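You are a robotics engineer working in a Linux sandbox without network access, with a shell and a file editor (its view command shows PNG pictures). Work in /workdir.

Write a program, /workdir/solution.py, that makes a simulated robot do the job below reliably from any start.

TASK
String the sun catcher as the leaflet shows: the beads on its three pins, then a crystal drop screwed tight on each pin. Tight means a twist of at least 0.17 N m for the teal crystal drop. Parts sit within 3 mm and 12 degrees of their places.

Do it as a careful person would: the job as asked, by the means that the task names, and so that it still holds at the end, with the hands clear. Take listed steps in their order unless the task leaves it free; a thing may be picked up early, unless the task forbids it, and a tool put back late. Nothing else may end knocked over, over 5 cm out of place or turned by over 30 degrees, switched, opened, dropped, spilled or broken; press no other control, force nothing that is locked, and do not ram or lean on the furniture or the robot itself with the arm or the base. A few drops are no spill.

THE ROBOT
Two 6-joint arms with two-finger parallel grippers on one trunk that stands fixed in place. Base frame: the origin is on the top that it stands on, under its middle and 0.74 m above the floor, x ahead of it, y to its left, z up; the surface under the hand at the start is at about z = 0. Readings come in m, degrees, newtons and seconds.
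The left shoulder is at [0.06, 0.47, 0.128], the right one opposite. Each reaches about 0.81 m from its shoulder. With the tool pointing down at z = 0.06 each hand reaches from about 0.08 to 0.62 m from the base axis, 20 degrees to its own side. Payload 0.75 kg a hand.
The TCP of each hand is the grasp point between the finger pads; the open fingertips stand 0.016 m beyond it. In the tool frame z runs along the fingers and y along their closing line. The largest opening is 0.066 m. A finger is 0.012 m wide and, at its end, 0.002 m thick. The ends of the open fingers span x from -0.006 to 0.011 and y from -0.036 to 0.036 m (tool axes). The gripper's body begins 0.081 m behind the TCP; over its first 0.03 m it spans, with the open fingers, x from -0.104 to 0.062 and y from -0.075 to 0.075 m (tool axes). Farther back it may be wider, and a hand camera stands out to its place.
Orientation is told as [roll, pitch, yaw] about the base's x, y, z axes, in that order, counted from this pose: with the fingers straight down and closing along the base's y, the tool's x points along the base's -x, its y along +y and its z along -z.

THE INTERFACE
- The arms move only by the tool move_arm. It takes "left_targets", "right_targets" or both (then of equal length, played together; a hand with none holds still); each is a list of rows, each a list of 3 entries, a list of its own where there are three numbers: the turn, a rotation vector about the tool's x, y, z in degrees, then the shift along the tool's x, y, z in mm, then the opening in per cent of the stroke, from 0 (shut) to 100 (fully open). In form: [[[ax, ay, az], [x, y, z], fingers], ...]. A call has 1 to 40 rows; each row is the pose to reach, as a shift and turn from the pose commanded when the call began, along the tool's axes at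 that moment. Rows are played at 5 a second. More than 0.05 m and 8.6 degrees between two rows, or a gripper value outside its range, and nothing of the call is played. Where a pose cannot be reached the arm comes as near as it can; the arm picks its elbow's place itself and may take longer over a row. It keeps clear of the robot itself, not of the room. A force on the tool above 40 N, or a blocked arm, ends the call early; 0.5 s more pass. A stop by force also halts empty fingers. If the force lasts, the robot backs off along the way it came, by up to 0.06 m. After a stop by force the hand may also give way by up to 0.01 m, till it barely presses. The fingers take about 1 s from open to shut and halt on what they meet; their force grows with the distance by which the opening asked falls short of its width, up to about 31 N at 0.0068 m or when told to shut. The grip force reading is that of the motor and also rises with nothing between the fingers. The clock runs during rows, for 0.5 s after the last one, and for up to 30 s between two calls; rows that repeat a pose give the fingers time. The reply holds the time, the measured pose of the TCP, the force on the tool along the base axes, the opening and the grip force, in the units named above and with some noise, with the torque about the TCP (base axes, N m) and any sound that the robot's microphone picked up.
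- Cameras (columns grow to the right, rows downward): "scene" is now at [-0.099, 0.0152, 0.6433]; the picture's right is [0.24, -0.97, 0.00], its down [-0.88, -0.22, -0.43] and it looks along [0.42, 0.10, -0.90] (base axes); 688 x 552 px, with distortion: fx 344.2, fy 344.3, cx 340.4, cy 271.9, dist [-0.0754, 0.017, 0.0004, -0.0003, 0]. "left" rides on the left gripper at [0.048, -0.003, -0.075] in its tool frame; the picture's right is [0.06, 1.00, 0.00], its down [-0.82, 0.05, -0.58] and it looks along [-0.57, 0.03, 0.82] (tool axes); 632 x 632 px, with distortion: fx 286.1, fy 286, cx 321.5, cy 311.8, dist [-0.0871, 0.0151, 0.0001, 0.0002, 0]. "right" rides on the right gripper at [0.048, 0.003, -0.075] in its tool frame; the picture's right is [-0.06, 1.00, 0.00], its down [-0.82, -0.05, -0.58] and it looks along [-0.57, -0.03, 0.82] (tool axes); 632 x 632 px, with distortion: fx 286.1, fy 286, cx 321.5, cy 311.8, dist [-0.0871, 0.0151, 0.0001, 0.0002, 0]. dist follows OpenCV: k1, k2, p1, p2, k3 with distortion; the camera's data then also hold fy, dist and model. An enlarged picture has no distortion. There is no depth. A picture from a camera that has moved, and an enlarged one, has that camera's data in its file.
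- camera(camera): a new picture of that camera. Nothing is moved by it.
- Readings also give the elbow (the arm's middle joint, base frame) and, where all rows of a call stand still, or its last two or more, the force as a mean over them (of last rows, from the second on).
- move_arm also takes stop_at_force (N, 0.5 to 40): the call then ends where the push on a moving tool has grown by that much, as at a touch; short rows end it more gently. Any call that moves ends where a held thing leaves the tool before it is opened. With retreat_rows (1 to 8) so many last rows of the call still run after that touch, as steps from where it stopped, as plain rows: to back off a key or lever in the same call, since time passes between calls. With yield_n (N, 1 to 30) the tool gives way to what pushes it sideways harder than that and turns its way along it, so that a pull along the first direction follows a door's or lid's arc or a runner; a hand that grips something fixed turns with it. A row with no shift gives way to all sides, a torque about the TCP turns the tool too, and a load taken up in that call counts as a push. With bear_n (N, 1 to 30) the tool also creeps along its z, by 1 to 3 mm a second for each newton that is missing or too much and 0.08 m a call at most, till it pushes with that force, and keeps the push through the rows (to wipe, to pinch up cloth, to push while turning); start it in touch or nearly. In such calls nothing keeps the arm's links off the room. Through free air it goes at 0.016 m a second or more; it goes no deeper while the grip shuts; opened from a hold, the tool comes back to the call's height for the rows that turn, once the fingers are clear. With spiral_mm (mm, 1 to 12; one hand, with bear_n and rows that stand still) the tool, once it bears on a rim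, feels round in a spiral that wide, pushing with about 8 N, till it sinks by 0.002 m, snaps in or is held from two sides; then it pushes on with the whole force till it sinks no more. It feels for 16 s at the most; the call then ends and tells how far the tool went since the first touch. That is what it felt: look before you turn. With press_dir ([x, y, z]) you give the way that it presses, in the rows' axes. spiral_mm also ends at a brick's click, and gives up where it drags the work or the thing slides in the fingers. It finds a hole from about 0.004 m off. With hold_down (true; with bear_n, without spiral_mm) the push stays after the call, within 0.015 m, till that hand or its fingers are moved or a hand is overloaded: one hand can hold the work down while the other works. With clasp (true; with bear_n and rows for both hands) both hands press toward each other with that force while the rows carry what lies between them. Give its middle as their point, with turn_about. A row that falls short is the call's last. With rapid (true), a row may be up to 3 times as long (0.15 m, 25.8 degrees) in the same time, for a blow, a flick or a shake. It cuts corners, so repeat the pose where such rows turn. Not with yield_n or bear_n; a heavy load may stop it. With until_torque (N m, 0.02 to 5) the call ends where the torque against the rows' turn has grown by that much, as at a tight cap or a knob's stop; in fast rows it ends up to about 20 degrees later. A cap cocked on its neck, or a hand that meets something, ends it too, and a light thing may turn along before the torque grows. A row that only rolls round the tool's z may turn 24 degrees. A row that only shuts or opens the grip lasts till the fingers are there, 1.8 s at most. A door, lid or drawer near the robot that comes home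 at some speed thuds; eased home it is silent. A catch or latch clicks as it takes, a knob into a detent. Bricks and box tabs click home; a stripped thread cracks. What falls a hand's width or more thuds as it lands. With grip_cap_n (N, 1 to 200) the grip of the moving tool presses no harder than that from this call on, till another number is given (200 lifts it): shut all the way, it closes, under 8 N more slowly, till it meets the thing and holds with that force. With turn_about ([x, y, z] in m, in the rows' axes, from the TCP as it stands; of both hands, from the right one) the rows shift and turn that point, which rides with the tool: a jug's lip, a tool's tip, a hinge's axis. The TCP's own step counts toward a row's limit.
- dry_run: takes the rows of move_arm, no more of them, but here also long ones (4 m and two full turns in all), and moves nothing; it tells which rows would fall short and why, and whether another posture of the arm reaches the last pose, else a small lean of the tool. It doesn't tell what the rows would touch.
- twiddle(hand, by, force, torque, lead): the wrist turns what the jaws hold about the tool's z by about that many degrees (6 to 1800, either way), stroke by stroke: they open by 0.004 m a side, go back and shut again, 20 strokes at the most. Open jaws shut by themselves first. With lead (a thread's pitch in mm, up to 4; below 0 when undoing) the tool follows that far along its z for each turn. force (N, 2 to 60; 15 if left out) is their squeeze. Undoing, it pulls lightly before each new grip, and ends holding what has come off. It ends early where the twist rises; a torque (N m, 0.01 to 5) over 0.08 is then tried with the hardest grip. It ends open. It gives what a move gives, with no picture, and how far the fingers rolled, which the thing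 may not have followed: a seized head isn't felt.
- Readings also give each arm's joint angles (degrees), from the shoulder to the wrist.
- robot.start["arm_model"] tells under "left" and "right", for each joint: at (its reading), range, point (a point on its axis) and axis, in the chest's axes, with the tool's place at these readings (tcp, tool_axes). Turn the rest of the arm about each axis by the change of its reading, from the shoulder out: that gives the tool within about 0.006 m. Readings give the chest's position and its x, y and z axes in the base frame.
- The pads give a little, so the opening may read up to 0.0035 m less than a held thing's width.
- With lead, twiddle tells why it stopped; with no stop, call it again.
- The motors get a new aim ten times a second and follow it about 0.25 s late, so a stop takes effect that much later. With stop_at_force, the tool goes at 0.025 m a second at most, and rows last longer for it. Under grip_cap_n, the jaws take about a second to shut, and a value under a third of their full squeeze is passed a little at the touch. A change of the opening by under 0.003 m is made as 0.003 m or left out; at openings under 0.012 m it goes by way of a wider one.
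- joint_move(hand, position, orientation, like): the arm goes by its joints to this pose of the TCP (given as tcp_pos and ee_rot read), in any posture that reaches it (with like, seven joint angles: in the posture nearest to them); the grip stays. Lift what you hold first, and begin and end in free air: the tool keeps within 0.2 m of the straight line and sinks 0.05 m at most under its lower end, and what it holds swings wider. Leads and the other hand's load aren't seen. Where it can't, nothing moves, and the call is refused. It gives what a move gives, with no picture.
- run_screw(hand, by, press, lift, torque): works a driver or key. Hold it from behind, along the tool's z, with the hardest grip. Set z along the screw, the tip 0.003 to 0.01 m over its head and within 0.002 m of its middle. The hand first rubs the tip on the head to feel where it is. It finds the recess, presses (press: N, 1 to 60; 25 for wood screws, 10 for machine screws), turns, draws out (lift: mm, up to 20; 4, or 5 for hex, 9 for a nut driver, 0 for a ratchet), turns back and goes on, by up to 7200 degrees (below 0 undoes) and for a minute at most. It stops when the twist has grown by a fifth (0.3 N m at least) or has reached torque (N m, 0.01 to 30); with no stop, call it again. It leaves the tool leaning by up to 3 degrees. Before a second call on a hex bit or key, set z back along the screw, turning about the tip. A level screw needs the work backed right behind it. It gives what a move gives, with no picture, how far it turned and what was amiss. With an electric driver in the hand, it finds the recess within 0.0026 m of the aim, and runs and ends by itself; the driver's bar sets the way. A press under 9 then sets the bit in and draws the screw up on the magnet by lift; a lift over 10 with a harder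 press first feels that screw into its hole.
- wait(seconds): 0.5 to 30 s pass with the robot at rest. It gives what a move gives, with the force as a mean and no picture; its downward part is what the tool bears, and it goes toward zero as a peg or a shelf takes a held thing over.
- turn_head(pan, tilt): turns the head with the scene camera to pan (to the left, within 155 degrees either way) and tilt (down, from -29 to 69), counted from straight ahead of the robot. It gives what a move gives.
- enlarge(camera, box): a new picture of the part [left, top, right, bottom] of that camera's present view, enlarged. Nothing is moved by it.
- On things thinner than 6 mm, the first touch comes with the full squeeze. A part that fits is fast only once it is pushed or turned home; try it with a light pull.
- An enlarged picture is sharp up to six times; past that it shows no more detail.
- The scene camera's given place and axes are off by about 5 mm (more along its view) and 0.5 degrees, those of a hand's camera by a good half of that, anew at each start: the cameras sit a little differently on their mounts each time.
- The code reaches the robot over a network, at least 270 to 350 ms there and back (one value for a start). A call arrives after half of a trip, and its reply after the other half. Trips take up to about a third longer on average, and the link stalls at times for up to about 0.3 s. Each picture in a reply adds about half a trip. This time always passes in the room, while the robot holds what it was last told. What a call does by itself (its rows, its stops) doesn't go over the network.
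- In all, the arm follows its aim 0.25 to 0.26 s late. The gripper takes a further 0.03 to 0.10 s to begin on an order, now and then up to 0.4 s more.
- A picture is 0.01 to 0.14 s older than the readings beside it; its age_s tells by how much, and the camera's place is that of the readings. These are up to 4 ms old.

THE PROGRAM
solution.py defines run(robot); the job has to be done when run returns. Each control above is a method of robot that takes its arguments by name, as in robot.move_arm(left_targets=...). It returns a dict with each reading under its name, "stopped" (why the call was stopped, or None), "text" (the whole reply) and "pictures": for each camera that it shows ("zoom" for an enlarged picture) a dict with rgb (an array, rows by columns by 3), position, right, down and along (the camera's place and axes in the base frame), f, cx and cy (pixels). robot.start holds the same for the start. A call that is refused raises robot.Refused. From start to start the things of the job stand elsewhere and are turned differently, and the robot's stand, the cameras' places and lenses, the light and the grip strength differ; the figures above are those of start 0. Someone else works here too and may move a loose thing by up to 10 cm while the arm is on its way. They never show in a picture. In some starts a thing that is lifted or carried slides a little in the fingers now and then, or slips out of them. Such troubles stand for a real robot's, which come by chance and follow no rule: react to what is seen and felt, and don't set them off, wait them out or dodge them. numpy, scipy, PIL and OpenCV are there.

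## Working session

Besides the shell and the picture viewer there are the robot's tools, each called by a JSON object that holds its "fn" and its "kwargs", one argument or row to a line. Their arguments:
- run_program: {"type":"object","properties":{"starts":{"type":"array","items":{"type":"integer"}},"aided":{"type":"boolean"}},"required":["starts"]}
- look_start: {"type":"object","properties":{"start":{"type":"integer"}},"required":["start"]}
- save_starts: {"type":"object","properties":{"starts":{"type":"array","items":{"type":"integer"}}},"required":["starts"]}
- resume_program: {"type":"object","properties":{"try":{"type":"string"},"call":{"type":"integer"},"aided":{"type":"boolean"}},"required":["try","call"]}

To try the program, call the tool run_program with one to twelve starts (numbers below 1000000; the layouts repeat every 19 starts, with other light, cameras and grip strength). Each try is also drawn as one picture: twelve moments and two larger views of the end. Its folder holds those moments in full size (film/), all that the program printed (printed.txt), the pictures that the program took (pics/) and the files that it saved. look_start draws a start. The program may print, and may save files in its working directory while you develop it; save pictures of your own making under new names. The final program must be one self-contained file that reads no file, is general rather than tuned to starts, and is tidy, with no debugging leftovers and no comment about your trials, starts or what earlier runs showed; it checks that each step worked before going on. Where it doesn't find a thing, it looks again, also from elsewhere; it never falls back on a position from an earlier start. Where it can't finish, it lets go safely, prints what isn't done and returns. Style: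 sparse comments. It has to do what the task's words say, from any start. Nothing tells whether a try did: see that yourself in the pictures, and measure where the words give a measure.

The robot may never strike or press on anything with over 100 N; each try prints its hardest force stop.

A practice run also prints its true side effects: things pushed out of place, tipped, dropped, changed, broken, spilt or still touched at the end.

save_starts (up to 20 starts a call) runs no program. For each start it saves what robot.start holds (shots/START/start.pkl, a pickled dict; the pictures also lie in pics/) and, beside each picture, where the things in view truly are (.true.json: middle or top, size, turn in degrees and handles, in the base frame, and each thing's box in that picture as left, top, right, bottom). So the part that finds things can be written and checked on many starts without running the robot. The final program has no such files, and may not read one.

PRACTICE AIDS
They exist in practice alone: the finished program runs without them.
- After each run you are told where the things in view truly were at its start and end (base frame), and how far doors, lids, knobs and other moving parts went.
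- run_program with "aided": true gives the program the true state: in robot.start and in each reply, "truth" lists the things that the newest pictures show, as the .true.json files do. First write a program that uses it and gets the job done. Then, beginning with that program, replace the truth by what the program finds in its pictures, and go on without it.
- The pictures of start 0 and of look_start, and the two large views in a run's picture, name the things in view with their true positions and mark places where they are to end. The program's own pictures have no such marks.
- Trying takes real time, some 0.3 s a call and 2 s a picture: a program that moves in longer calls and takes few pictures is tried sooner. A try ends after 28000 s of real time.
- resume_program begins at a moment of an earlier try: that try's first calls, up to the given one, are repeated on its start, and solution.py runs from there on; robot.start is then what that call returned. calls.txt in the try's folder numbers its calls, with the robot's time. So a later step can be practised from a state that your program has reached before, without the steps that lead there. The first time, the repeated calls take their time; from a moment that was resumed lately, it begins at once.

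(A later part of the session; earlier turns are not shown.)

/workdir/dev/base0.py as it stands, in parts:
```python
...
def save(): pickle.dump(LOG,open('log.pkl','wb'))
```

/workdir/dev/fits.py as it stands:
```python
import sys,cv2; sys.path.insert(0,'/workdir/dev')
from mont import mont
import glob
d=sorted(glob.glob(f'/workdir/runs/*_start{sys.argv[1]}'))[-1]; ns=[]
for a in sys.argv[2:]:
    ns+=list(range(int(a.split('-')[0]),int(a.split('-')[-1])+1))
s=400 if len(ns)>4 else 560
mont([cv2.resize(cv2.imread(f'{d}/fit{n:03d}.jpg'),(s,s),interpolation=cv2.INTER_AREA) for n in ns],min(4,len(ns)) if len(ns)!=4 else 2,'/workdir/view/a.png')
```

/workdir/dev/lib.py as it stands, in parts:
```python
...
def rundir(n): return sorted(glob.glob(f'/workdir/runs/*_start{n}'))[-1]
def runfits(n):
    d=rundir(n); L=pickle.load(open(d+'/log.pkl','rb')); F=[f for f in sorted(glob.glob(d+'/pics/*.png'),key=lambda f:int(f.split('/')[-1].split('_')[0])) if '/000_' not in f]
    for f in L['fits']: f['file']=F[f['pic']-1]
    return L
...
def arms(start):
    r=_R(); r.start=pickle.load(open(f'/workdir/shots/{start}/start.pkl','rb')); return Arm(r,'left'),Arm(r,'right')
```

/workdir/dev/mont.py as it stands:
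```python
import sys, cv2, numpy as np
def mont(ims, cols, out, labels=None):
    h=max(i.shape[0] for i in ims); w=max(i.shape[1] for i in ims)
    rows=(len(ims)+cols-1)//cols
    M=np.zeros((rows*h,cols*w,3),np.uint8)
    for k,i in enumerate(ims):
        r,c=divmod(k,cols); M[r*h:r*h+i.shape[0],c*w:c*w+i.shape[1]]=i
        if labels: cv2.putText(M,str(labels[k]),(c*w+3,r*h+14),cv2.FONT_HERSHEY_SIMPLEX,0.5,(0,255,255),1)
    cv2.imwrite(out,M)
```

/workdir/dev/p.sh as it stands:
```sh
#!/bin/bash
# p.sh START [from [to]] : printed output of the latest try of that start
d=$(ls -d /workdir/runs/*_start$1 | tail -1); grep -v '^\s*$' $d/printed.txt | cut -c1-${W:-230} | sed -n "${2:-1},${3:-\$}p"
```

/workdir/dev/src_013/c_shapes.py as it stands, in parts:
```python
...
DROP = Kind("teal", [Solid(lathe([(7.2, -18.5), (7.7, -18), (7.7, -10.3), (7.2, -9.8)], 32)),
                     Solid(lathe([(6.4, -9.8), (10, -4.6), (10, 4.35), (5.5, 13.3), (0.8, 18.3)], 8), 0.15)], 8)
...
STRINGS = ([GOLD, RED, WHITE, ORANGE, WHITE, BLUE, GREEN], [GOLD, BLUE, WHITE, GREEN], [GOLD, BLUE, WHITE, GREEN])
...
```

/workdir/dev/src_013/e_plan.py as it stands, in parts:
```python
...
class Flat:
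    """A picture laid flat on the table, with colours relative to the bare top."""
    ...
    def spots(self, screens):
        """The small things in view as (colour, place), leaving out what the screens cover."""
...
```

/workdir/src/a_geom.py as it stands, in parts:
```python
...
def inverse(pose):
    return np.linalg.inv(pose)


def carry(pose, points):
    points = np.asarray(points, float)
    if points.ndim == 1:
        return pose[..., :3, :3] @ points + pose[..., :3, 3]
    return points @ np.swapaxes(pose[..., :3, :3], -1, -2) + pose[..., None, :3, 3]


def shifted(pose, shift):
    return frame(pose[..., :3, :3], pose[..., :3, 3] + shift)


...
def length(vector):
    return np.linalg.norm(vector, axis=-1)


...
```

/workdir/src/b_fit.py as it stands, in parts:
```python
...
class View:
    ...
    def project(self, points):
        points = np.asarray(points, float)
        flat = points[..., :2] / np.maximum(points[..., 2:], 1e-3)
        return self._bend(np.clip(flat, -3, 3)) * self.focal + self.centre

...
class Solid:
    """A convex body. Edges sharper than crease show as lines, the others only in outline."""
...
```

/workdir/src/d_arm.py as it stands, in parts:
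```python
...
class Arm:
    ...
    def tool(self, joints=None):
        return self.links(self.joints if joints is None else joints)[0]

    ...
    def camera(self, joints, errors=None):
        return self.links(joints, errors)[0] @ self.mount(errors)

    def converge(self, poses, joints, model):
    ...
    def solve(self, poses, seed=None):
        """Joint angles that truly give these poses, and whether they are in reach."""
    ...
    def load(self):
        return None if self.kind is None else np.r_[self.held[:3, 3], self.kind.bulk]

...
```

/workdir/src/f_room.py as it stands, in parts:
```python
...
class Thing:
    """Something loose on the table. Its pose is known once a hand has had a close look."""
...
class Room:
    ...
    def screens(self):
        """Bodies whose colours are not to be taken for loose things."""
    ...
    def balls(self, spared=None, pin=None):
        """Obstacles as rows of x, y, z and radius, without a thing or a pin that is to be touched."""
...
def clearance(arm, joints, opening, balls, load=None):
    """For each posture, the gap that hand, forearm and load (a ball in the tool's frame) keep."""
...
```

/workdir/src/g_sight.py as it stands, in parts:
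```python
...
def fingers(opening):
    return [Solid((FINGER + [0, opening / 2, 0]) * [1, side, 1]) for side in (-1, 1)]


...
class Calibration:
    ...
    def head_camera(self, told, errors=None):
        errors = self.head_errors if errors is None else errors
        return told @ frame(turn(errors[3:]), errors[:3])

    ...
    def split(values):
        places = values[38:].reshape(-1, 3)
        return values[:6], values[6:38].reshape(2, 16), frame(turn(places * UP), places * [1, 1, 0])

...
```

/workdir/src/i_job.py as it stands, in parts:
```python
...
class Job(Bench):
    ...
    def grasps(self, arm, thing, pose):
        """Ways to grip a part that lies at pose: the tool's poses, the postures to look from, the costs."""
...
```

```bash
cd /workdir && W=170 dev/p.sh 3 433 452; echo; W=170 dev/p.sh 6 531 562; echo; W=170 dev/p.sh 18 | tail -42 | head -34
```

```text
plan teal [153.7 108.1   8. ] left 0.03 [ 75.9  11.3 109.1  -1.3  60.    0.7] t 1110.5
  # 153 teal sh 0.86 rim 0.00 m 1.13 n 591 [ 1.7  0.2 -1.5] [110.1 -60.4  92.8]
 at [153.9 107.7   9.4] dz -0.61 tilt 90.25
plan teal [153.9 107.7   9.4] left 24.59 [ 76.1  12.  109.3  -1.4  59.  -69.8] t 1118.4
  # 154 teal sh 0.89 rim 0.00 m 1.21 n 635 [ 0.4 -1.  -2.3] [  39.  -148.6   28. ]
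 at [153.9 107.4   9.4] dz -0.7 tilt 90.32
plan teal [153.9 107.4   9.4] left 24.0 [ 76.2  12.  109.2  -1.4  59.1 -69.8] t 1125.5
 take True [ 1.8 -0.4 10.6] t 1138.2
  # 155 teal sh 0.83 rim 0.00 m 1.18 n 553 [ 0.2 -0.2  0.1] [-2.7 37.  26.1]
 held [ 1.9  0.2 10.8] [-57.3   0.1] width 18.5
put teal False [100. 120.  10.] 2.46 [ 58.6  12.1 124.4  53.8  60.9 -37.4]
  # 156 teal sh 0.84 rim 0.00 m 1.17 n 559 [0. 0. 0.] [ 0. -0. -0.]
 held [ 1.9  0.2 10.8] [-57.3   0.1] width 18.5
 down [-0.7 -0.9  1.8] 90.2 [-1.1  2.7  4.7]
plan teal [ 99.2 119.   11.9] right 17.02 [ 75.8  33.2  86.1  52.7  37.3 -77. ] t 777.0
  # 157 teal sh 0.00 rim 0.00 m 0.02 n 0 [ -5.4 -10.8   5.6] [ 27.7 137.9 103.9]
Trouble: a teal part is not where it was seen.
  # 158 head sh 0.91 rim 0.00 m 0.82 n 297 [ 1.6 -0.7  0.4] [0.  0.9 1.6]
stand change [-0. -0.  0.] [ 0. -0. -0.]
map [285.4  59.8] teal:409,356 teal:-2,62 red:356,-417 orange:239,-356 green:239,-413 purple:357,-353 purple:343,-64 purple:300,-357 purple:236,-65 white:302,-418 black:3

map [289.6  62.3] red:360,-413 orange:243,-352 green:243,-409 purple:361,-350 purple:349,-61 purple:304,-353 purple:242,-62 white:306,-415 black:400,193
search [100 100] [(array([376.4, 115. ]), 0)]
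plan teal [376.4 115.    8. ] left 0.07 [46.5 27.3 82.7  5.3 70.5 88.7] t 1563.2
  # 187 teal sh 0.94 rim 0.00 m 1.28 n 635 [-2.3 -0.6 -2.3] [-98.4 -77.6  55.9]
 at [376.9 112.    9.6] dz -0.43 tilt 89.8
plan teal [376.9 112.    9.6] left 29.37 [48.3 22.7 92.2  0.8 56.5 19.7] t 1567.0
  # 188 teal sh 0.94 rim 0.00 m 1.26 n 675 [-1.5  1.7 -0.5] [-79.5  -4.6  77. ]
 at [377.  112.    9.5] dz -0.41 tilt 90.0
plan teal [377.  112.    9.5] left 28.74 [48.3 22.7 92.2  0.7 56.5 19.7] t 1574.6
 take True [ 2.5  0.4 10.4] t 1582.4
  # 189 teal sh 0.82 rim 0.00 m 1.10 n 646 [-0.1 -0.6  0.3] [  2.5 -31.9 -31.7]
 held [ 2.7 -0.1 11. ] [56.4 -0.2] width 18.5
put teal False [310. 210.  10.] 4.32 [ 65.3   1.  139.9 -72.   39.1  36.4]
  # 190 teal sh 0.86 rim 0.00 m 1.18 n 672 [ 0. -0.  0.] [-0.1  0.1  0.1]
 held [ 2.7 -0.1 11. ] [56.4 -0.2] width 18.5
 down [ 1.1 -0.4  2.6] 90.11 [-2.1  2.9  4.8]
plan teal [311.1 209.6  12.7] left 16.73 [ 24.5   0.6 137.3  72.4  39.3  62.6] t 1604.8
  # 191 teal sh 0.00 rim 0.00 m 0.02 n 1 [-7.2 -6.3 -5. ] [ 59.4 -68.   88.6]
Trouble: a teal part is not where it was seen.
  # 192 head sh 0.85 rim 0.00 m 0.80 n 268 [ 1.   0.1 -0.3] [0.  0.3 0.6]
stand change [ 0.2 -0.1  0.3] [-0.1  0.1 -0.4]
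map [289.6  62.3] teal:426,227 red:360,-413 orange:243,-352 green:243,-409 purple:361,-350 purple:349,-61 purple:304,-353 purple:242,-62 white:306,-415 black:400,194
plan teal [426.1 226.9   8. ] left 4.17 [ 31.8  20.9  93.4   5.3  66.3 149. ] t 1623.4
  # 193 teal sh 0.81 rim 0.00 m 1.14 n 629 [ 2.7 -3.3 -3.3] [-26.4 150.4 -24.7]
 at [421.  221.7   8.8] dz -1.17 tilt 90.23
Trouble: neither hand can get at a teal part.
  # 194 head sh 0.89 rim 0.00 m 0.85 n 277 [ 1.   0.8 -0.7] [0.  0.3 0.6]
stand change [ 0.  -0.2  0.3] [-0.1  0.1 -0.4]
map [289.6  62.3] teal:421,222 red:360,-413 orange:243,-352 green:243,-409 purple:361,-350 purple:349,-61 purple:304,-353 purple:242,-62 white:306,-415 black:400,194
Trouble: neither hand can get at a teal part.
  # 195 head sh 0.82 rim 0.00 m 0.79 n 256 [ 1.   0.1 -0.4] [0.  0.3 0.6]
stand change [ 0.1 -0.2  0.3] [-0.1  0.1 -0.4]

  # 122 green sh 0.98 rim 0.36 m 1.42 n 597 [ 0.   0.5 -0.2] [-0.1  0.1 -0.6]
 held [ 1.4  0.  10.8] [10.6  0.1] width 16.6
approach 2 -60.0 0.17 t 783.7
  # 123 green sh 0.99 rim 0.34 m 1.50 n 602 [-0. -0.  0.] [-0.  -0.1  0. ]
 held [ 1.4  0.  10.9] [10.6  0.1] width 16.6
  # 124 stand sh 0.91 rim 0.00 m 0.85 n 213 [-0.5 -0.1  0.3] [-0. -0.  0.]
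 tip [283.7  98.6 112. ] [-0.4 -0.2 -0.2]
  # 125 green sh 0.98 rim 0.43 m 1.49 n 610 [ 0.  0. -0.] [-0.   0.1  0. ]
 held [ 1.4  0.  10.9] [10.7  0.1] width 16.6
 settled True [-0.2  0.2  2.8] t 796.6 [ 3.  -3.7 -1.2]
 off [-0.2  0.2  2.8] [ 3.  -3.7 -1.2]
  # 126 green sh 0.99 rim 0.35 m 1.49 n 601 [-0. -0.  0.] [-0.  0. -0.]
 held [ 1.4  0.  10.9] [10.7  0.1] width 16.6
 off [-0.7  1.  -4.5] [-2.5  2.2 -1.3]
  # 127 top green sh 0.93 rim 0.32 m 1.47 n 482 [ 0.6 -0.4  0.7] [  0.1   7.4 -16.5]
 top [ 0.4  0.4 -0.8] 17.11
plan teal [432.6 129.6   8. ] left 0.14 [ 42.   33.6  72.9  -1.6  74.8 -15.4] t 804.2
  # 128 teal sh 0.93 rim 0.00 m 1.26 n 633 [-2.6  2.1 -1.1] [  -8.2  -43.1 -104.2]
 at [424.4 118.5  10.1] dz 0.08 tilt 90.02
plan teal [424.4 118.5  10.1] left 24.34 [ 43.7  34.4  72.4  -1.7  74.4 -55.9] t 808.5
  # 129 teal sh 0.91 rim 0.00 m 1.22 n 693 [-0.9  3.6  0.1] [ -45.   -24.9 -130.4]
 at [424.  118.6  10. ] dz -0.03 tilt 89.87
plan teal [424.  118.6  10. ] left 24.0 [ 43.7  34.3  72.6  -1.7  74.3 -55.9] t 813.8
 take True [2.  0.3 9.7] t 827.1
  # 130 teal sh 0.89 rim 0.00 m 1.21 n 644 [-0.   0.6  0.1] [  2.5 -36.8 -25.8]
 held [1.5 0.  9.4] [57.3  0. ] width 18.5
put teal False [310. 330.  10.] 4.23 [ 39.   25.  102.6 -16.1  97.   75.9]
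  # 131 teal sh 0.89 rim 0.00 m 1.26 n 666 [-0.  0.  0.] [  2.7 -36.7 -25.9]
 held [1.4 0.  9.4] [57.3  0. ] width 18.5
Trouble: a pose is out of the left arm's reach.
Trouble: there is no place to put the teal part.
Trouble: there is no place to put the teal part.
Trouble: there is no place to put the teal part.
Trouble: there is no place to put the teal part.
```

```bash
cd /workdir && python3 - <<'EOF'
import json,glob
f=glob.glob(f'shots/0/**/*scene*.true.json',recursive=True)[0]
T=json.load(open(f)); print(type(T), str(T)[:600])
EOF
```

```text
<class 'dict'> {'time_s': 0.0, 'things': [{'name': 'gold spacer bead', 'centre': [0.302, 0.445, 0.005], 'size': [0.016, 0.016, 0.01], 'yaw': -139.0, 'tilt': 0, 'foot_top_z': [0.0, 0.01], 'box': [198, 193, 206, 201]}, {'name': 'blue barrel bead', 'centre': [0.121, 0.211, 0.01], 'size': [0.017, 0.017, 0.02], 'yaw': 71.0, 'tilt': 0, 'foot_top_z': [0.0, 0.02], 'box': [267, 283, 276, 294]}, {'name': 'white pearl bead', 'centre': [0.14, 0.015, 0.008], 'size': [0.018, 0.018, 0.015], 'yaw': -172.0, 'tilt': 0, 'foot_top_z': [0.0, 0.015], 'box': [364, 298, 374, 307]}, {'name': 'green faceted bead', 'centre': [0.061, 0
```

```bash
cd /workdir && W=200 dev/p.sh 11 | grep -nE "stand change|Trouble" | awk '!/change \[ ?-?0\.[0-9]? +-?0\.[0-9]? +-?0\.[0-9]? *\]/' | cut -c1-150; W=210 dev/p.sh 11 | tail -42 | grep -vE "head sh|^map|stand change"; grep -n "stopped" runs/017_start11/printed.txt | cut -c1-420
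```

```text
37:Trouble: a red part is not where it was seen.
233:Trouble: a white part is not where it was seen.
485:Trouble: neither hand can get at a teal part.
497:Trouble: neither hand can get at a teal part.
509:Trouble: neither hand can get at a teal part.
526:Trouble: a teal part is not where it was seen.
546:Trouble: a teal part is not where it was seen.
558:Trouble: neither hand can get at a teal part.
575:Trouble: the left arm was stopped: stopped in row 3 (left hand): the force on the tool passed its limit at 40 N (the readings are from after the s
601:Trouble: the left arm was stopped: stopped in row 7 (left hand): the force on the tool passed its limit at 57 N (the readings are from after the s
search [  40 -300] []
plan teal [578.8 406.5   8. ] left 0.03 [ 8.2 37.8 65.4 -1.7 75.1 -5.7] t 1443.4
  # 180 teal sh 0.92 rim 0.00 m 1.20 n 660 [-2.7  2.  -2.1] [  81.3   -7.8 -157.7]
 at [575.6 401.2  10.7] dz 0.88 tilt 90.09
plan teal [575.6 401.2  10.7] left 17.15 [ -5.1  26.2  98.8  55.2  43.7 -95.5] t 1466.1
  # 181 teal sh 0.99 rim 0.00 m 1.38 n 730 [-1.5  1.8 -6.4] [  -6.6   98.5 -147.6]
 at [575.9 401.2  11.1] dz 1.07 tilt 90.11
plan teal [575.9 401.2  11.1] left 16.4 [ -5.   26.2  98.7  55.2  43.7 -95.3] t 1473.9
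Trouble: the left arm was stopped: stopped in row 3 (left hand): the force on the tool passed its limit at 40 N (the readings are from after the stop); the commanded pose is now the measured one.
search [-100  120] []
search [ 60 320] []
search [ 100 -130] []
search [-110 -120] []
search [  40 -300] []
search [100 100] []
plan teal [575.9 401.2  11.1] left 17.66 [-4.7 26.2 98.3 52.2 43.5 87.3] t 1530.6
  # 183 teal sh 0.93 rim 0.00 m 1.27 n 679 [ 1.1 -2.9 -2.4] [ 39.9 -78.8 122.3]
 at [575.9 401.3  10.9] dz 1.01 tilt 89.89
plan teal [575.9 401.3  10.9] left 16.95 [-4.8 26.2 98.3 52.2 43.6 87.2] t 1538.9
  # 184 teal sh 0.93 rim 0.00 m 1.27 n 683 [ 1.2 -3.1 -2.5] [ 42.5 -80.  120.6]
 at [576.  401.4  11. ] dz 1.08 tilt 89.92
plan teal [576.  401.4  11. ] left 16.93 [-4.8 26.2 98.3 52.2 43.6 87.2] t 1543.0
  # 185 teal sh 0.93 rim 0.00 m 1.26 n 692 [ 1.3 -3.  -2.2] [ 42.4 -81.3 119.8]
 at [575.9 401.5  10.7] dz 0.71 tilt 89.82
plan teal [575.9 401.5  10.7] left 17.02 [-4.8 26.3 98.3 52.2 43.6 87.1] t 1547.0
 take False [-5.2  2.8 16.6] t 1562.5
  # 186 teal sh 0.83 rim 0.00 m 1.19 n 641 [ 0.  -0.1  0.4] [ 0.3 -1.9  0.4]
 held [-5.3  0.1 17. ] [-41.5   2.9] width 17.3
put teal True [400. 330.  10.] 2.41 [ 47.8  20.3 109.  -46.   74.6 130. ]
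  # 187 teal sh 0.85 rim 0.00 m 1.23 n 483 [ 0.1 -3.2  1.8] [46.1  0.   2.5]
 held [-3.7  0.1 20.3] [-57.2   1.6] width 16.7
Trouble: the left arm was stopped: stopped in row 7 (left hand): the force on the tool passed its limit at 57 N (the readings are from after the stop); the commanded pose is now the measured one.
Giving up: the same step failed again and again.
put teal False [400. 330.  10.] 1.06 [ 23.   12.9 105.6  -0.   64.4 143.4]
  # 188 teal sh 0.83 rim 0.00 m 1.15 n 471 [-0.  -0.   0.1] [-1.4 35.6 27.3]
 held [-3.7  0.1 20.3] [-57.2   1.6] width 16.7
 down [ 2.2 -3.2  0.4] 90.51 [ 1.8 -1.5  1. ]
Not done: the middle pin lacks its tight drop.
Not done: the right pin lacks its tight drop.
575:Trouble: the left arm was stopped: stopped in row 3 (left hand): the force on the tool passed its limit at 40 N (the readings are from after the stop); the commanded pose is now the measured one.
601:Trouble: the left arm was stopped: stopped in row 7 (left hand): the force on the tool passed its limit at 57 N (the readings are from after the stop); the commanded pose is now the measured one.
```

```bash
cd /workdir && W=200 dev/p.sh 16 | tail -32 | head -24; grep -n "stopped" runs/017_start16/printed.txt | cut -c1-420; tail -22 runs/017_start16/calls.txt | cut -c1-150
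```

```text
stand change [-2.9  1.   0.2] [-0.   0.1 -2.5]
map [233.5  62.9] teal:282,-238 red:313,-413 orange:195,-353 green:196,-410 purple:313,-349 purple:297,-61 purple:256,-353 purple:190,-62 white:259,-415 black:345,194
plan teal [ 282.  -238.2    8. ] right 12.04 [ 45.8   1.7 121.7   0.5  58.2   0.5] t 886.8
  # 189 teal sh 0.90 rim 0.00 m 1.17 n 661 [-0.1  1.1 -2.1] [-65.6  18.2 100.4]
 at [ 283.4 -237.9   10.3] dz 0.28 tilt 89.89
plan teal [ 283.4 -237.9   10.3] right 24.01 [ 45.6   2.7 121.4   0.5  57.5   2.5] t 1537.8
 take True [ 2.3  0.2 10.9] t 1551.0
  # 190 teal sh 0.90 rim 0.00 m 1.16 n 608 [-0.1 -0.3  0.6] [ 0.   0.2 -0. ]
 held [ 2.3 -0.1 11.6] [57.3 -0. ] width 18.7
put teal False [130.  60.  10.] 3.12 [82.1 41.5 59.1  0.4 81.8 -8.2]
  # 191 teal sh 0.90 rim 0.00 m 1.20 n 635 [-0. -0. -0.] [ -2.7 -37.1 -25.4]
 held [ 2.3 -0.1 11.6] [57.3 -0. ] width 18.7
Trouble: the right arm was stopped: stopped in row 4 (right hand): the force on the tool passed its limit at 40 N (the readings are from after the stop); the commanded pose is now the measured one.
put teal False [100. 150.  10.] 2.91 [84.2 32.7 87.7 17.1 16.9 69.6]
Trouble: the right arm has no clear way.
put teal False [100. 150.  10.] 2.91 [84.2 32.7 87.7 17.1 16.9 69.6]
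Trouble: the right arm has no clear way.
put teal False [100. 150.  10.] 2.91 [84.2 32.7 87.7 17.1 16.9 69.6]
Trouble: the right arm has no clear way.
put teal False [100. 150.  10.] 2.91 [84.2 32.7 87.7 17.1 16.9 69.6]
Trouble: the right arm has no clear way.
put teal False [100. 150.  10.] 2.91 [84.2 32.7 87.7 17.1 16.9 69.6]
Trouble: the right arm has no clear way.
put teal False [100. 150.  10.] 2.91 [84.2 32.7 87.7 17.1 16.9 69.6]
644:Trouble: the right arm was stopped: stopped in row 4 (right hand): the force on the tool passed its limit at 40 N (the readings are from after the stop); the commanded pose is now the measured one.
1077 1537.8 s move_arm
1078 1538.1 s camera
1079 1538.8 s enlarge
1080 1540.8 s dry_run
1081 1542.4 s move_arm
1082 1543.9 s move_arm
1083 1545.3 s move_arm
1084 1546.7 s move_arm
1085 1548.1 s move_arm
1086 1549.6 s move_arm
1087 1551.0 s move_arm
1088 1552.6 s move_arm
1089 1554.4 s move_arm
1090 1554.7 s enlarge
1091 1555.9 s dry_run
1092 1561.2 s move_arm
1093 1561.5 s enlarge
1094 1564.2 s move_arm
1095 1565.7 s move_arm
1096 1567.1 s move_arm
1097 1568.5 s move_arm
1098 1570.2 s move_arm
```

View /workdir/runs/017_start16/film.png

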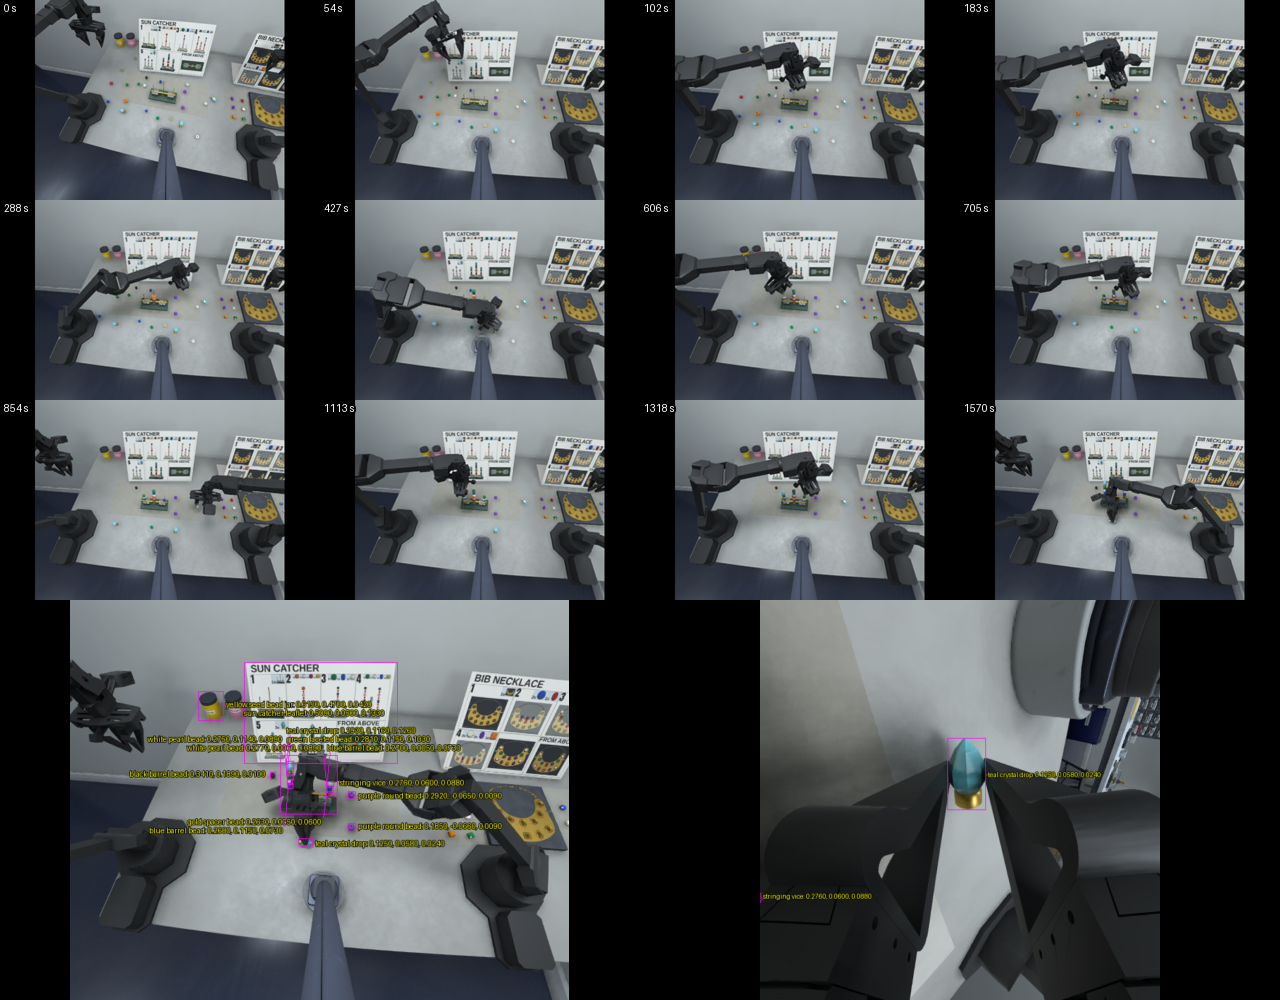

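```bash
cd /workdir && python3 - <<'EOF'
import json,glob
for s in range(19):
    out={}
    for f in glob.glob(f'shots/{s}/**/*.true.json',recursive=True):
        for t in json.load(open(f))['things']:
            n=t['name']
            if 'drop' in n or 'vice' in n or 'jar' in n:
                p=t['centre']; out['%s(%d,%d)%d'%(n[:4],p[0]*1000,p[1]*1000,t['yaw'])]=t['size']
    print(s,' '.join(sorted(out)))
print(out)
EOF
W=150 dev/p.sh 12 | awk '/TWIST pin 1/{f=1} /sit well/{print; exit} f' | grep -E "plan|held|put|down|take|Trouble| at " | head -50
```

```text
0 teal(373,168)-130
1 teal(154,-145)22
2 teal(229,-121)-68
3 teal(155,108)34
4 teal(294,-73)-174
5 teal(341,-53)-84
6 teal(147,-4)-40
7 teal(313,-135)-23
8 teal(145,-52)-127
9 teal(481,-174)154
10 teal(343,-195)-95
11 teal(221,-119)60
12 teal(150,-120)-159
13 teal(47,-73)20
14 teal(384,-122)76
15 teal(253,-74)-170
16 teal(278,-239)42
17 teal(292,-157)-173
18 teal(425,-29)38
{'teal(425,-29)38': [0.02, 0.02, 0.037]}
plan teal [387.6  81.7   8. ] left 0.07 [49.  34.3 70.9  3.1 74.7  3.9] t 1088.1
 at [386.4  81.9   9.7] dz -0.31 tilt 89.87
plan teal [386.4  81.9   9.7] left 25.24 [48.9 34.4 71.9  3.2 73.6 98.8] t 1096.2
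 at [386.4  81.8   9.3] dz -0.89 tilt 89.87
plan teal [386.4  81.8   9.3] left 24.43 [48.9 34.4 71.9  3.2 73.5 98.7] t 1103.4
 take False [ 2.  -1.3 10.6] t 1117.1
 held [ 2.3 -0.  10.7] [57.3 -0.2] width 18.5
put teal False [400. 270.  10.] 1.81 [ 29.6  14.1 105.2   2.8  60.5 119.6]
 held [ 2.3 -0.  10.8] [57.3 -0.2] width 18.5
 down [ 0.9 -1.1  0.9] 89.64 [2.1 0.2 2.6]
plan teal [400.9 268.9  10.9] left 16.64 [ 44.5  34.8  82.8 -26.   96.  140.6] t 1135.4
Trouble: a teal part is not where it was seen.
plan teal [264.7 267.3   8. ] left 0.03 [ 43.9  -3.7 128.    3.1  55.7  -1.2] t 1148.4
 at [261.1 267.1  10. ] dz -0.1 tilt 90.09
plan teal [261.1 267.1  10. ] left 24.38 [ 44.7  -3.3 128.6   3.1  54.6 -45.1] t 1155.0
 at [261.4 267.    9.9] dz -0.01 tilt 90.01
plan teal [261.4 267.    9.9] left 24.01 [ 44.7  -3.3 128.6   3.1  54.6 -45.2] t 1161.0
 take True [ 2.2 -0.4 11.1] t 1169.0
 held [ 2.3 -0.  11.6] [-57.3  -0.2] width 18.6
put teal False [250. 270.  10.] 0.5 [ 46.2  -5.  130.3   3.1  55.  -73.9]
 held [ 2.4 -0.  11.6] [-57.3  -0.2] width 18.6
 down [ 0.1  0.8 -0.3] 90.11 [1.5 0.3 4.1]
plan teal [250.1 270.8   9.6] left 17.68 [ 68.9  12.9 120.3 -28.5  78.6 -35.6] t 1184.2
 at [252.3 268.3  10.1] dz 0.79 tilt 90.04
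plan teal [252.3 268.3  10.1] left 24.32 [ 46.   -4.7 130.2   3.1  54.4 -73.9] t 1189.0
 at [252.3 268.7   9.9] dz 0.55 tilt 90.48
plan teal [252.3 268.7   9.9] left 24.0 [ 45.9  -4.7 130.3   3.1  54.3 -73.9] t 1195.5
 take True [ 2.1 -0.6 10.9] t 1202.1
 held [ 2.6 -0.  11.2] [-57.3   0.1] width 18.6
put teal False [280. 300.  10.] 0.52 [ 37.8  -4.6 130.1   2.6  54.7 -82. ]
 held [ 2.6 -0.  11.2] [-57.3   0.1] width 18.6
 down [ 1.6 -0.3  0. ] 90.61 [-0.6  1.2  2.7]
plan teal [281.7 299.7   9.4] left 17.77 [ 62.   11.  123.3 -32.4  75.  -39.2] t 1216.2
 at [285.  296.7   9.9] dz -0.06 tilt 89.9
plan teal [285.  296.7   9.9] left 24.49 [ 37.2  -3.8 129.2   3.1  54.4 -82.6] t 1220.6
 at [284.9 297.1   9.7] dz -0.33 tilt 89.95
plan teal [284.9 297.1   9.7] left 24.1 [ 37.2  -3.8 129.3   3.1  54.4 -82.5] t 1226.4
 take True [ 2.4 -0.3 10.4] t 1234.5
 held [ 1.8 -0.  10.7] [-57.3  -0.4] width 18.5
put teal False [310. 330.  10.] 0.69 [ 28.6  -4.6 130.1   3.4  52.6 -91.7]
 held [ 1.8 -0.  10.6] [-57.3  -0.4] width 18.5
 down [ 0.3  0.3 -0.7] 89.91 [-0.7 -0.1  0.1]
plan teal [310.4 330.2   9.3] left 17.87 [ 55.    9.1 126.2 -36.7  70.9 -43. ] t 1249.8
 at [299.7 336.    9.8] dz 0.16 tilt 90.05
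plan teal [299.7 336.    9.8] left 24.48 [ 28.8  -5.5 131.2   3.1  54.2 -91.7] t 1254.0
 at [299.4 336.4   9.6] dz -0.0 tilt 89.92
plan teal [299.4 336.4   9.6] left 24.06 [ 28.8  -5.5 131.3   3.1  54.1 -91.6] t 1259.6
 take True [ 2.1 -0.3 10.6] t 1266.2
 held [ 2.1 -0.  11.2] [-57.3  -0.2] width 18.5
put teal False [370. 330.  10.] 0.79 [ 23.8   5.7 117.1   3.2  57.4 -96.3]
```

```bash
cd /workdir && W=260 dev/p.sh 12 | awk '/t 1169.0/{f=1} /t 1226.4/{exit} f' | grep -vE "held|take"; grep -c "^dry" runs/017_start*/printed.txt | tr '\n' ' '; cat runs/017_start*/printed.txt | grep "^dry" | sed -E 's/.*\(row [0-9]+: ([^;]*);.*/\1/' | sort | uniq -c
```

```text
  # 167 teal sh 0.88 rim 0.00 m 1.22 n 562 [-0.  -0.4  0.3] [0.  0.3 0. ]
put teal False [250. 270.  10.] 0.5 [ 46.2  -5.  130.3   3.1  55.  -73.9]
  # 168 teal sh 0.88 rim 0.00 m 1.20 n 568 [ 0. -0. -0.] [0. 0. 0.]
 down [ 0.1  0.8 -0.3] 90.11 [1.5 0.3 4.1]
plan teal [250.1 270.8   9.6] left 17.68 [ 68.9  12.9 120.3 -28.5  78.6 -35.6] t 1184.2
  # 169 teal sh 0.94 rim 0.00 m 1.27 n 708 [-0.2 -0.4 -2.1] [ 83.6 -29.5  47.1]
 at [252.3 268.3  10.1] dz 0.79 tilt 90.04
plan teal [252.3 268.3  10.1] left 24.32 [ 46.   -4.7 130.2   3.1  54.4 -73.9] t 1189.0
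  # 170 teal sh 0.99 rim 0.00 m 1.18 n 592 [-0.  -0.8 -3. ] [ 86.2 -50.9  11.4]
 at [252.3 268.7   9.9] dz 0.55 tilt 90.48
plan teal [252.3 268.7   9.9] left 24.0 [ 45.9  -4.7 130.3   3.1  54.3 -73.9] t 1195.5
  # 171 teal sh 0.89 rim 0.00 m 1.19 n 589 [-0.  -0.6 -0.1] [-0.5  0.3  0. ]
put teal False [280. 300.  10.] 0.52 [ 37.8  -4.6 130.1   2.6  54.7 -82. ]
  # 172 teal sh 0.87 rim 0.00 m 1.17 n 581 [0. 0. 0.] [0. 0. 0.]
 down [ 1.6 -0.3  0. ] 90.61 [-0.6  1.2  2.7]
plan teal [281.7 299.7   9.4] left 17.77 [ 62.   11.  123.3 -32.4  75.  -39.2] t 1216.2
  # 173 teal sh 0.94 rim 0.00 m 1.23 n 693 [-0.2 -0.7 -1.9] [ 87.6 -14.3  28.2]
 at [285.  296.7   9.9] dz -0.06 tilt 89.9
plan teal [285.  296.7   9.9] left 24.49 [ 37.2  -3.8 129.2   3.1  54.4 -82.6] t 1220.6
  # 174 teal sh 0.89 rim 0.00 m 1.19 n 637 [-0.4 -0.6 -2.5] [88.2 23.5 -1. ]
 at [284.9 297.1   9.7] dz -0.33 tilt 89.95
runs/017_start10/printed.txt:0 runs/017_start11/printed.txt:34 runs/017_start12/printed.txt:0 runs/017_start14/printed.txt:0 runs/017_start16/printed.txt:87 runs/017_start18/printed.txt:0 runs/017_start2/printed.txt:19 runs/017_start3/printed.txt:0 runs/017_start4/printed.txt:0 runs/017_start6/printed.txt:0 runs/017_start7/printed.txt:0 runs/017_start9/printed.txt:22     162 the arm would meet the robot's body
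```

```bash
cd /workdir && cat > dev/t_g.py <<'EOF'
import sys; sys.path.insert(0,'/workdir/dev')
from lib import *
L=runfits(12); l,r=arms(12)
for f in L['fits']:
    if 167<=f['n']<=174:
        l.errors=f['errors'][0]; P=l.camera(f['joints'])@f['pose']; print(f['n'],P[:3,3],'axis',P[:3,2],'heading',np.degrees(np.arctan2(P[1,2],P[0,2])), 'toolz',l.tool(f['joints'])[:3,2])
EOF
python3 dev/t_g.py; python3 dev/fits.py 12 168-171
```

```text
167 [261.86 267.64  46.35] axis [ 0. -1.  0.] heading -89.89544641252797 toolz [ 0. -0. -1.]
168 [250.32 270.46  46.7 ] axis [-0.5  -0.87 -0.  ] heading -120.08530928069231 toolz [-0.  0. -1.]
169 [252.28 268.28  10.17] axis [-0.5  -0.87 -0.  ] heading -119.82063205158258 toolz [ 0.34  0.58 -0.74]
170 [252.27 268.68   9.96] axis [-0.5  -0.87 -0.01] heading -119.7419964785119 toolz [-0.   -0.01 -1.  ]
171 [251.96 268.84  44.98] axis [-0.49 -0.87  0.  ] heading -119.31113560807916 toolz [-0. -0. -1.]
172 [279.48 299.89  44.82] axis [-0.49 -0.87 -0.  ] heading -119.65072587406272 toolz [-0.  0. -1.]
173 [284.98 296.74   9.94] axis [-0.5  -0.87  0.  ] heading -119.73385050245084 toolz [ 0.34  0.58 -0.74]
174 [284.87 297.13   9.66] axis [-0.49 -0.87  0.  ] heading -119.61556818680639 toolz [-0.01 -0.   -1.  ]
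```

View /workdir/view/a.png

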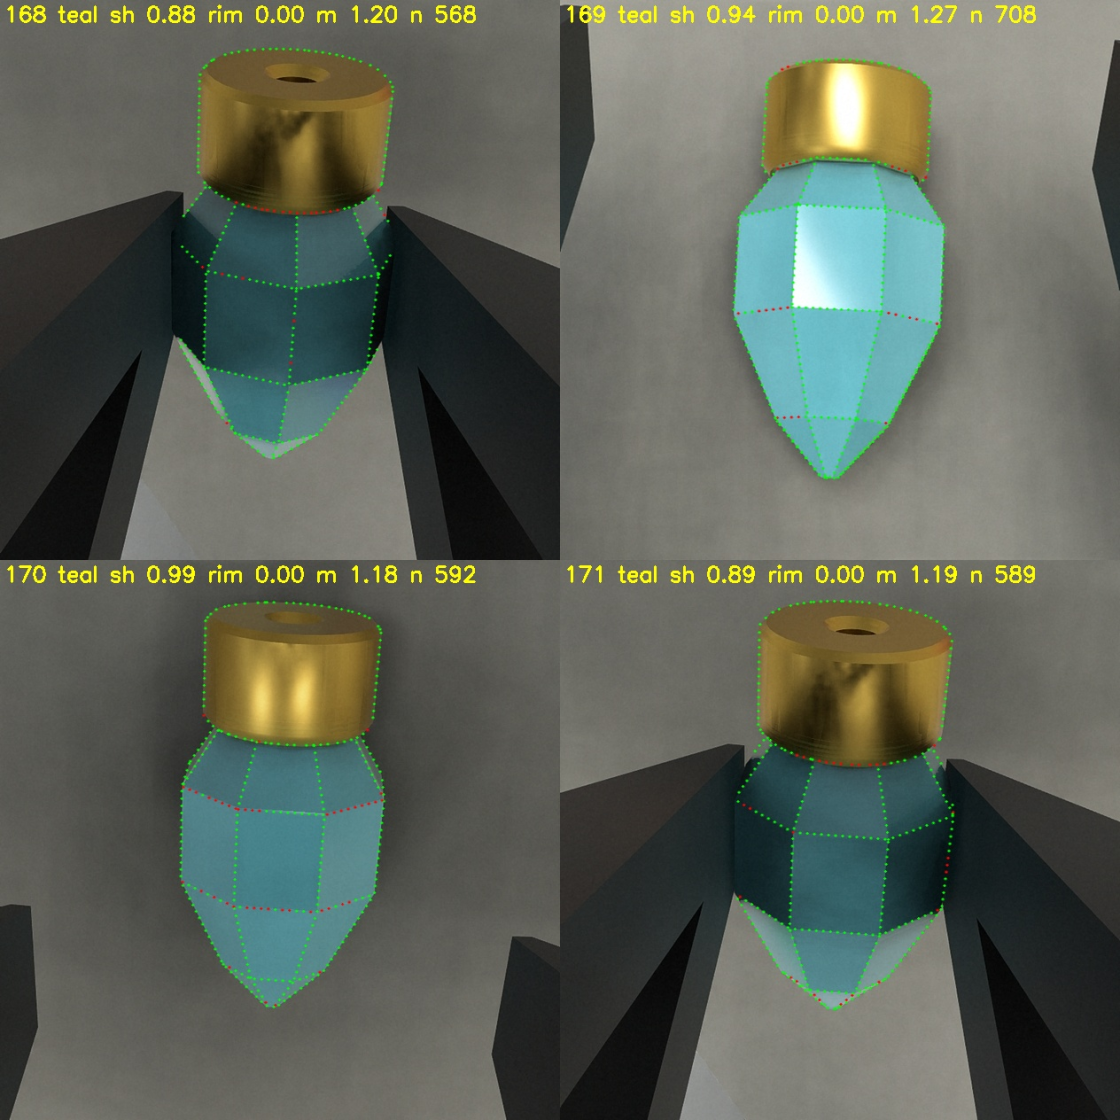

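```bash
cd /workdir && cat > dev/fake.py <<'EOF'
import sys; sys.path.insert(0,'/workdir/dev')
from lib import *
def log(*a): pass
def show(*a): pass
import lib; lib.log=log; lib.show=show
class R:
    class Refused(Exception): pass
def job_of(start,run=True):
    r=R(); r.start=pickle.load(open(f'/workdir/shots/{start}/start.pkl','rb')); j=Job(r)
    if run:
        L=runfits(start); j.room.stand=L['stand']; j.left.errors,j.right.errors=L['errors']; j.L=L
    return j
EOF
cat > dev/t_g.py <<'EOF'
from fake import *
j=job_of(12); j.room.strung=[list(s) for s in STRINGS]; j.room.strung[1].append(DROP)
j.room.things=[Thing('black',np.array([392,190,8.]))]
for f in j.L['fits']:
    if f['n'] in (168,169):
        l=j.left; l.errors=f['errors'][0]; l.joints=f['joints']; P=l.camera(f['joints'])@f['pose']; P[2,3]=10; t=Thing('teal',P[:3,3],P)
        poses,looks,c=j.grasps(l,t,P); print(c.reshape(-1,2).T)
        print(clearance(l,l.solve(poses)[0],36,j.room.balls()).reshape(-1,2).T); print(l.solve(poses)[1].reshape(-1,2).T*1)
EOF
cd dev && python3 t_g.py
```

```text
[[  inf 17.54 27.68 26.41 25.11 24.   25.13 25.92 26.71 27.82 28.92 29.35]
 [  inf 30.22 28.47 27.41 26.36 25.49 26.6  27.36 28.12 29.18 18.22 18.66]]
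[[-4.26  5.93 26.27 34.73 45.53 60.6  63.09 62.53 52.31 36.53 19.98 13.15]
 [-4.26  5.93 26.27 55.87 75.3  68.75 51.85 42.14 35.44 29.69 19.98 13.15]]
[[1 1 1 1 1 1 1 1 1 1 1 1]
 [1 1 1 1 1 1 1 1 1 1 1 1]]
[[  inf 17.23 27.44 26.31 25.21 24.32 25.45 26.24 27.03 28.14 29.24 29.67]
 [  inf 29.9  28.15 27.09 26.05 25.17 26.28 27.04 27.79 28.85 17.9  18.31]]
[[-4.26  5.93 24.57 32.73 45.1  57.3  59.79 62.53 52.42 37.09 20.57 13.74]
 [-4.26  5.93 26.27 55.87 75.3  67.32 50.19 40.3  33.38 26.84 17.64 13.74]]
[[1 1 1 1 1 1 1 1 1 1 1 1]
 [1 1 1 1 1 1 1 1 1 1 1 1]]
```

```bash
cd /workdir/dev && cat > t_g.py <<'EOF'
from fake import *
j=job_of(12); j.room.strung=[list(s) for s in STRINGS]; j.room.strung[1].append(DROP)
F=sorted(glob.glob(rundir(12)+'/pics/*.png'),key=lambda f:int(f.split('/')[-1].split('_')[0]))
ims=[]
for f in j.L['fits']:
    if f['n'] in (169,173):
        l=j.left; l.errors=f['errors'][0]; l.joints=f['joints']; l.width=f['widths'][0]; v=lv(F[F.index(f['file'])-1])
        hand=[Solid(carry(l.tool(),g.points)) for g in fingers(l.width)]
        print((l.camera(f['joints'])@f['pose'])[:3,3],Flat(v,l.camera(l.joints)).spots(j.room.screens()+hand)); ims.append(v.rgb[:,:,::-1])
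mont(ims,2,'/workdir/view/a.png')
EOF
python3 t_g.py
```

```text
[252.28 268.28  10.17] [('teal', array([252.52, 268.13,   8.  ])), ('white', array([242.69, 235.48,   8.  ]))]
[284.98 296.74   9.94] [('teal', array([285.04, 296.19,   8.  ])), ('white', array([278.21, 266.35,   8.  ]))]
```

View /workdir/view/a.png

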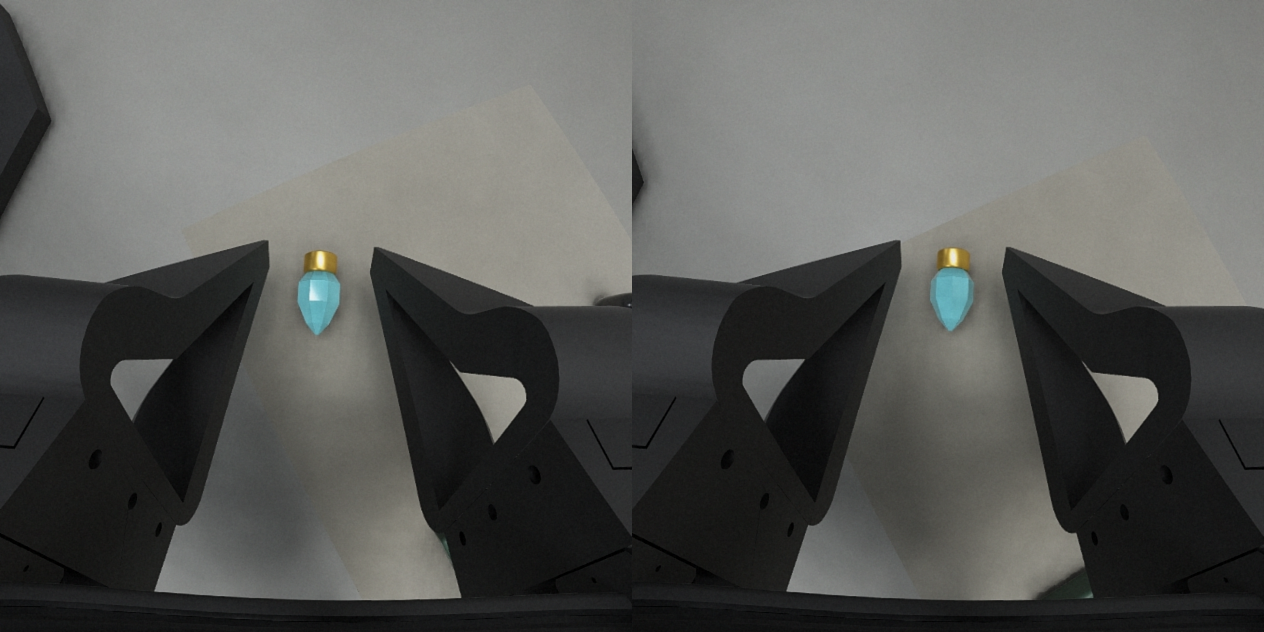

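```bash
cd /workdir/dev && cat > t_white.py <<'EOF'
from fake import *
import sys
rows=[]
for s in map(int,sys.argv[1:]):
    j=job_of(s); j.room.strung=[list(x) for x in STRINGS]
    T={}
    for f in glob.glob(f'/workdir/shots/{s}/**/*.true.json',recursive=True):
        for t in json.load(open(f))['things']:
            if 'white' in t['name']: T[tuple(t['centre'])]=1
    T=np.array(list(T))*1000
    F=sorted(glob.glob(rundir(s)+'/pics/*.png'),key=lambda f:int(f.split('/')[-1].split('_')[0]))
    for n,f in enumerate(F):
        side=f.split('_')[-1][:-4]
        if side not in('left','right','scene') or '/000_' in f: continue
        v=lv(f)
        if side=='scene': cam=j.calibration.head_camera(v.told,j.L['head']); hand=[]
        else:
            a=j.left if side=='left' else j.right
            pose=shifted(v.told,-a.picture_offset)@inverse(a.told_mount)
            nxt=[g for g in j.L['fits'] if g['joints'] is not None and F.index(g['file'])==n+1]
            seed=nxt[0]['joints'] if nxt else a.solve(pose)[0]
            a.joints=a.converge(pose,seed,a.chain)[0]; cam=a.camera(a.joints)
            hand=[Solid(carry(a.tool(),g.points)) for g in fingers(34)]
        fl=Flat(v,cam); sp=[p for k,p in fl.spots(j.room.screens()+hand) if k=='white']
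        g=np.hypot(*np.gradient(fl.brightness))/fl.CELL
        for p in sp:
            if side!='scene' and length(p-a.tool()[:3,3]*[1,1,0])>250: continue
            if not(-20<p[0]<590 and -400<p[1]<560): continue
            c=np.round((p[:2]-fl.CORNER)/fl.CELL).astype(int); w=g[c[0]-10:c[0]+11,c[1]-10:c[1]+11]; li=fl.light[c[0]-4:c[0]+5,c[1]-4:c[1]+5]
            rows.append((s,n,side=='scene',length(T-p).min(),*p[:2],np.percentile(w,85),np.percentile(li,75),length(cam[:3,3]-p)))
np.save(f'/tmp/white_{sys.argv[1]}.npy',np.array(rows))
EOF
(timeout 560 python3 t_white.py 12 3 6 11 18 & timeout 560 python3 t_white.py 4 2 16 10 9; wait); python3 - <<'EOF'
import numpy as np,glob
np.set_printoptions(suppress=True,linewidth=200,precision=3)
R=np.vstack([np.load(f) for f in glob.glob('/tmp/white_*.npy')])
for head in (1,0):
    for nm,m in (('true',R[:,3]<12),('other',R[:,3]>=12)):
        x=R[m&(R[:,2]==head)]; print('head' if head else 'hand',nm,len(x))
        if len(x): print('  grad',np.percentile(x[:,6],[0,5,25,50,75,95,100]),'\n  light',np.percentile(x[:,7],[0,5,25,50,75,95,100]))
EOF
```

```text
head true 103
  grad [0.054 0.057 0.061 0.067 0.074 0.089 0.094] 
  light [0.168 0.189 0.26  0.295 0.314 0.356 0.39 ]
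head other 213
  grad [0.063 0.106 0.11  0.118 0.124 0.144 0.147] 
  light [0.115 0.197 0.214 0.237 0.255 0.278 0.438]
hand true 75
  grad [0.055 0.076 0.105 0.122 0.139 0.164 0.207] 
  light [0.187 0.233 0.282 0.313 0.359 0.408 0.457]
hand other 347
  grad [0.002 0.004 0.009 0.075 0.138 0.199 0.268] 
  light [0.054 0.116 0.13  0.145 0.184 0.316 0.417]
```

```bash
cd /workdir/dev && cat > t_white2.py <<'EOF'
from fake import *
R=np.vstack([np.load(f) for f in glob.glob('/tmp/white_*.npy')])
x=R[(R[:,2]==0)&(R[:,3]>=12)&(R[:,6]>0.04)]; print(len(x)); x=x[np.random.RandomState(0).permutation(len(x))[:40]]
ims=[]; J={}
for s,n,_,d,px,py,g,li,dist in x:
    s=int(s); n=int(n); j=J.setdefault(s,None) or job_of(s); J[s]=j
    F=sorted(glob.glob(rundir(s)+'/pics/*.png'),key=lambda f:int(f.split('/')[-1].split('_')[0])); f=F[n]; v=lv(f); a=j.left if 'left' in f else j.right
    pose=shifted(v.told,-a.picture_offset)@inverse(a.told_mount); q=a.converge(pose,a.solve(pose)[0],a.chain)[0]
    p=v.project(carry(inverse(a.camera(q)),[px,py,8])); im=cv2.getRectSubPix(np.ascontiguousarray(v.rgb[:,:,::-1]),(150,150),tuple(map(float,p)))
    cv2.circle(im,(75,75),2,(0,0,255),-1); cv2.putText(im,'%d %.2f %.2f'%(s,g,li),(2,12),0,0.45,(0,255,255)); ims.append(im)
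mont(ims,8,'/workdir/view/a.png')
EOF
python3 t_white2.py
```

```text
204
```

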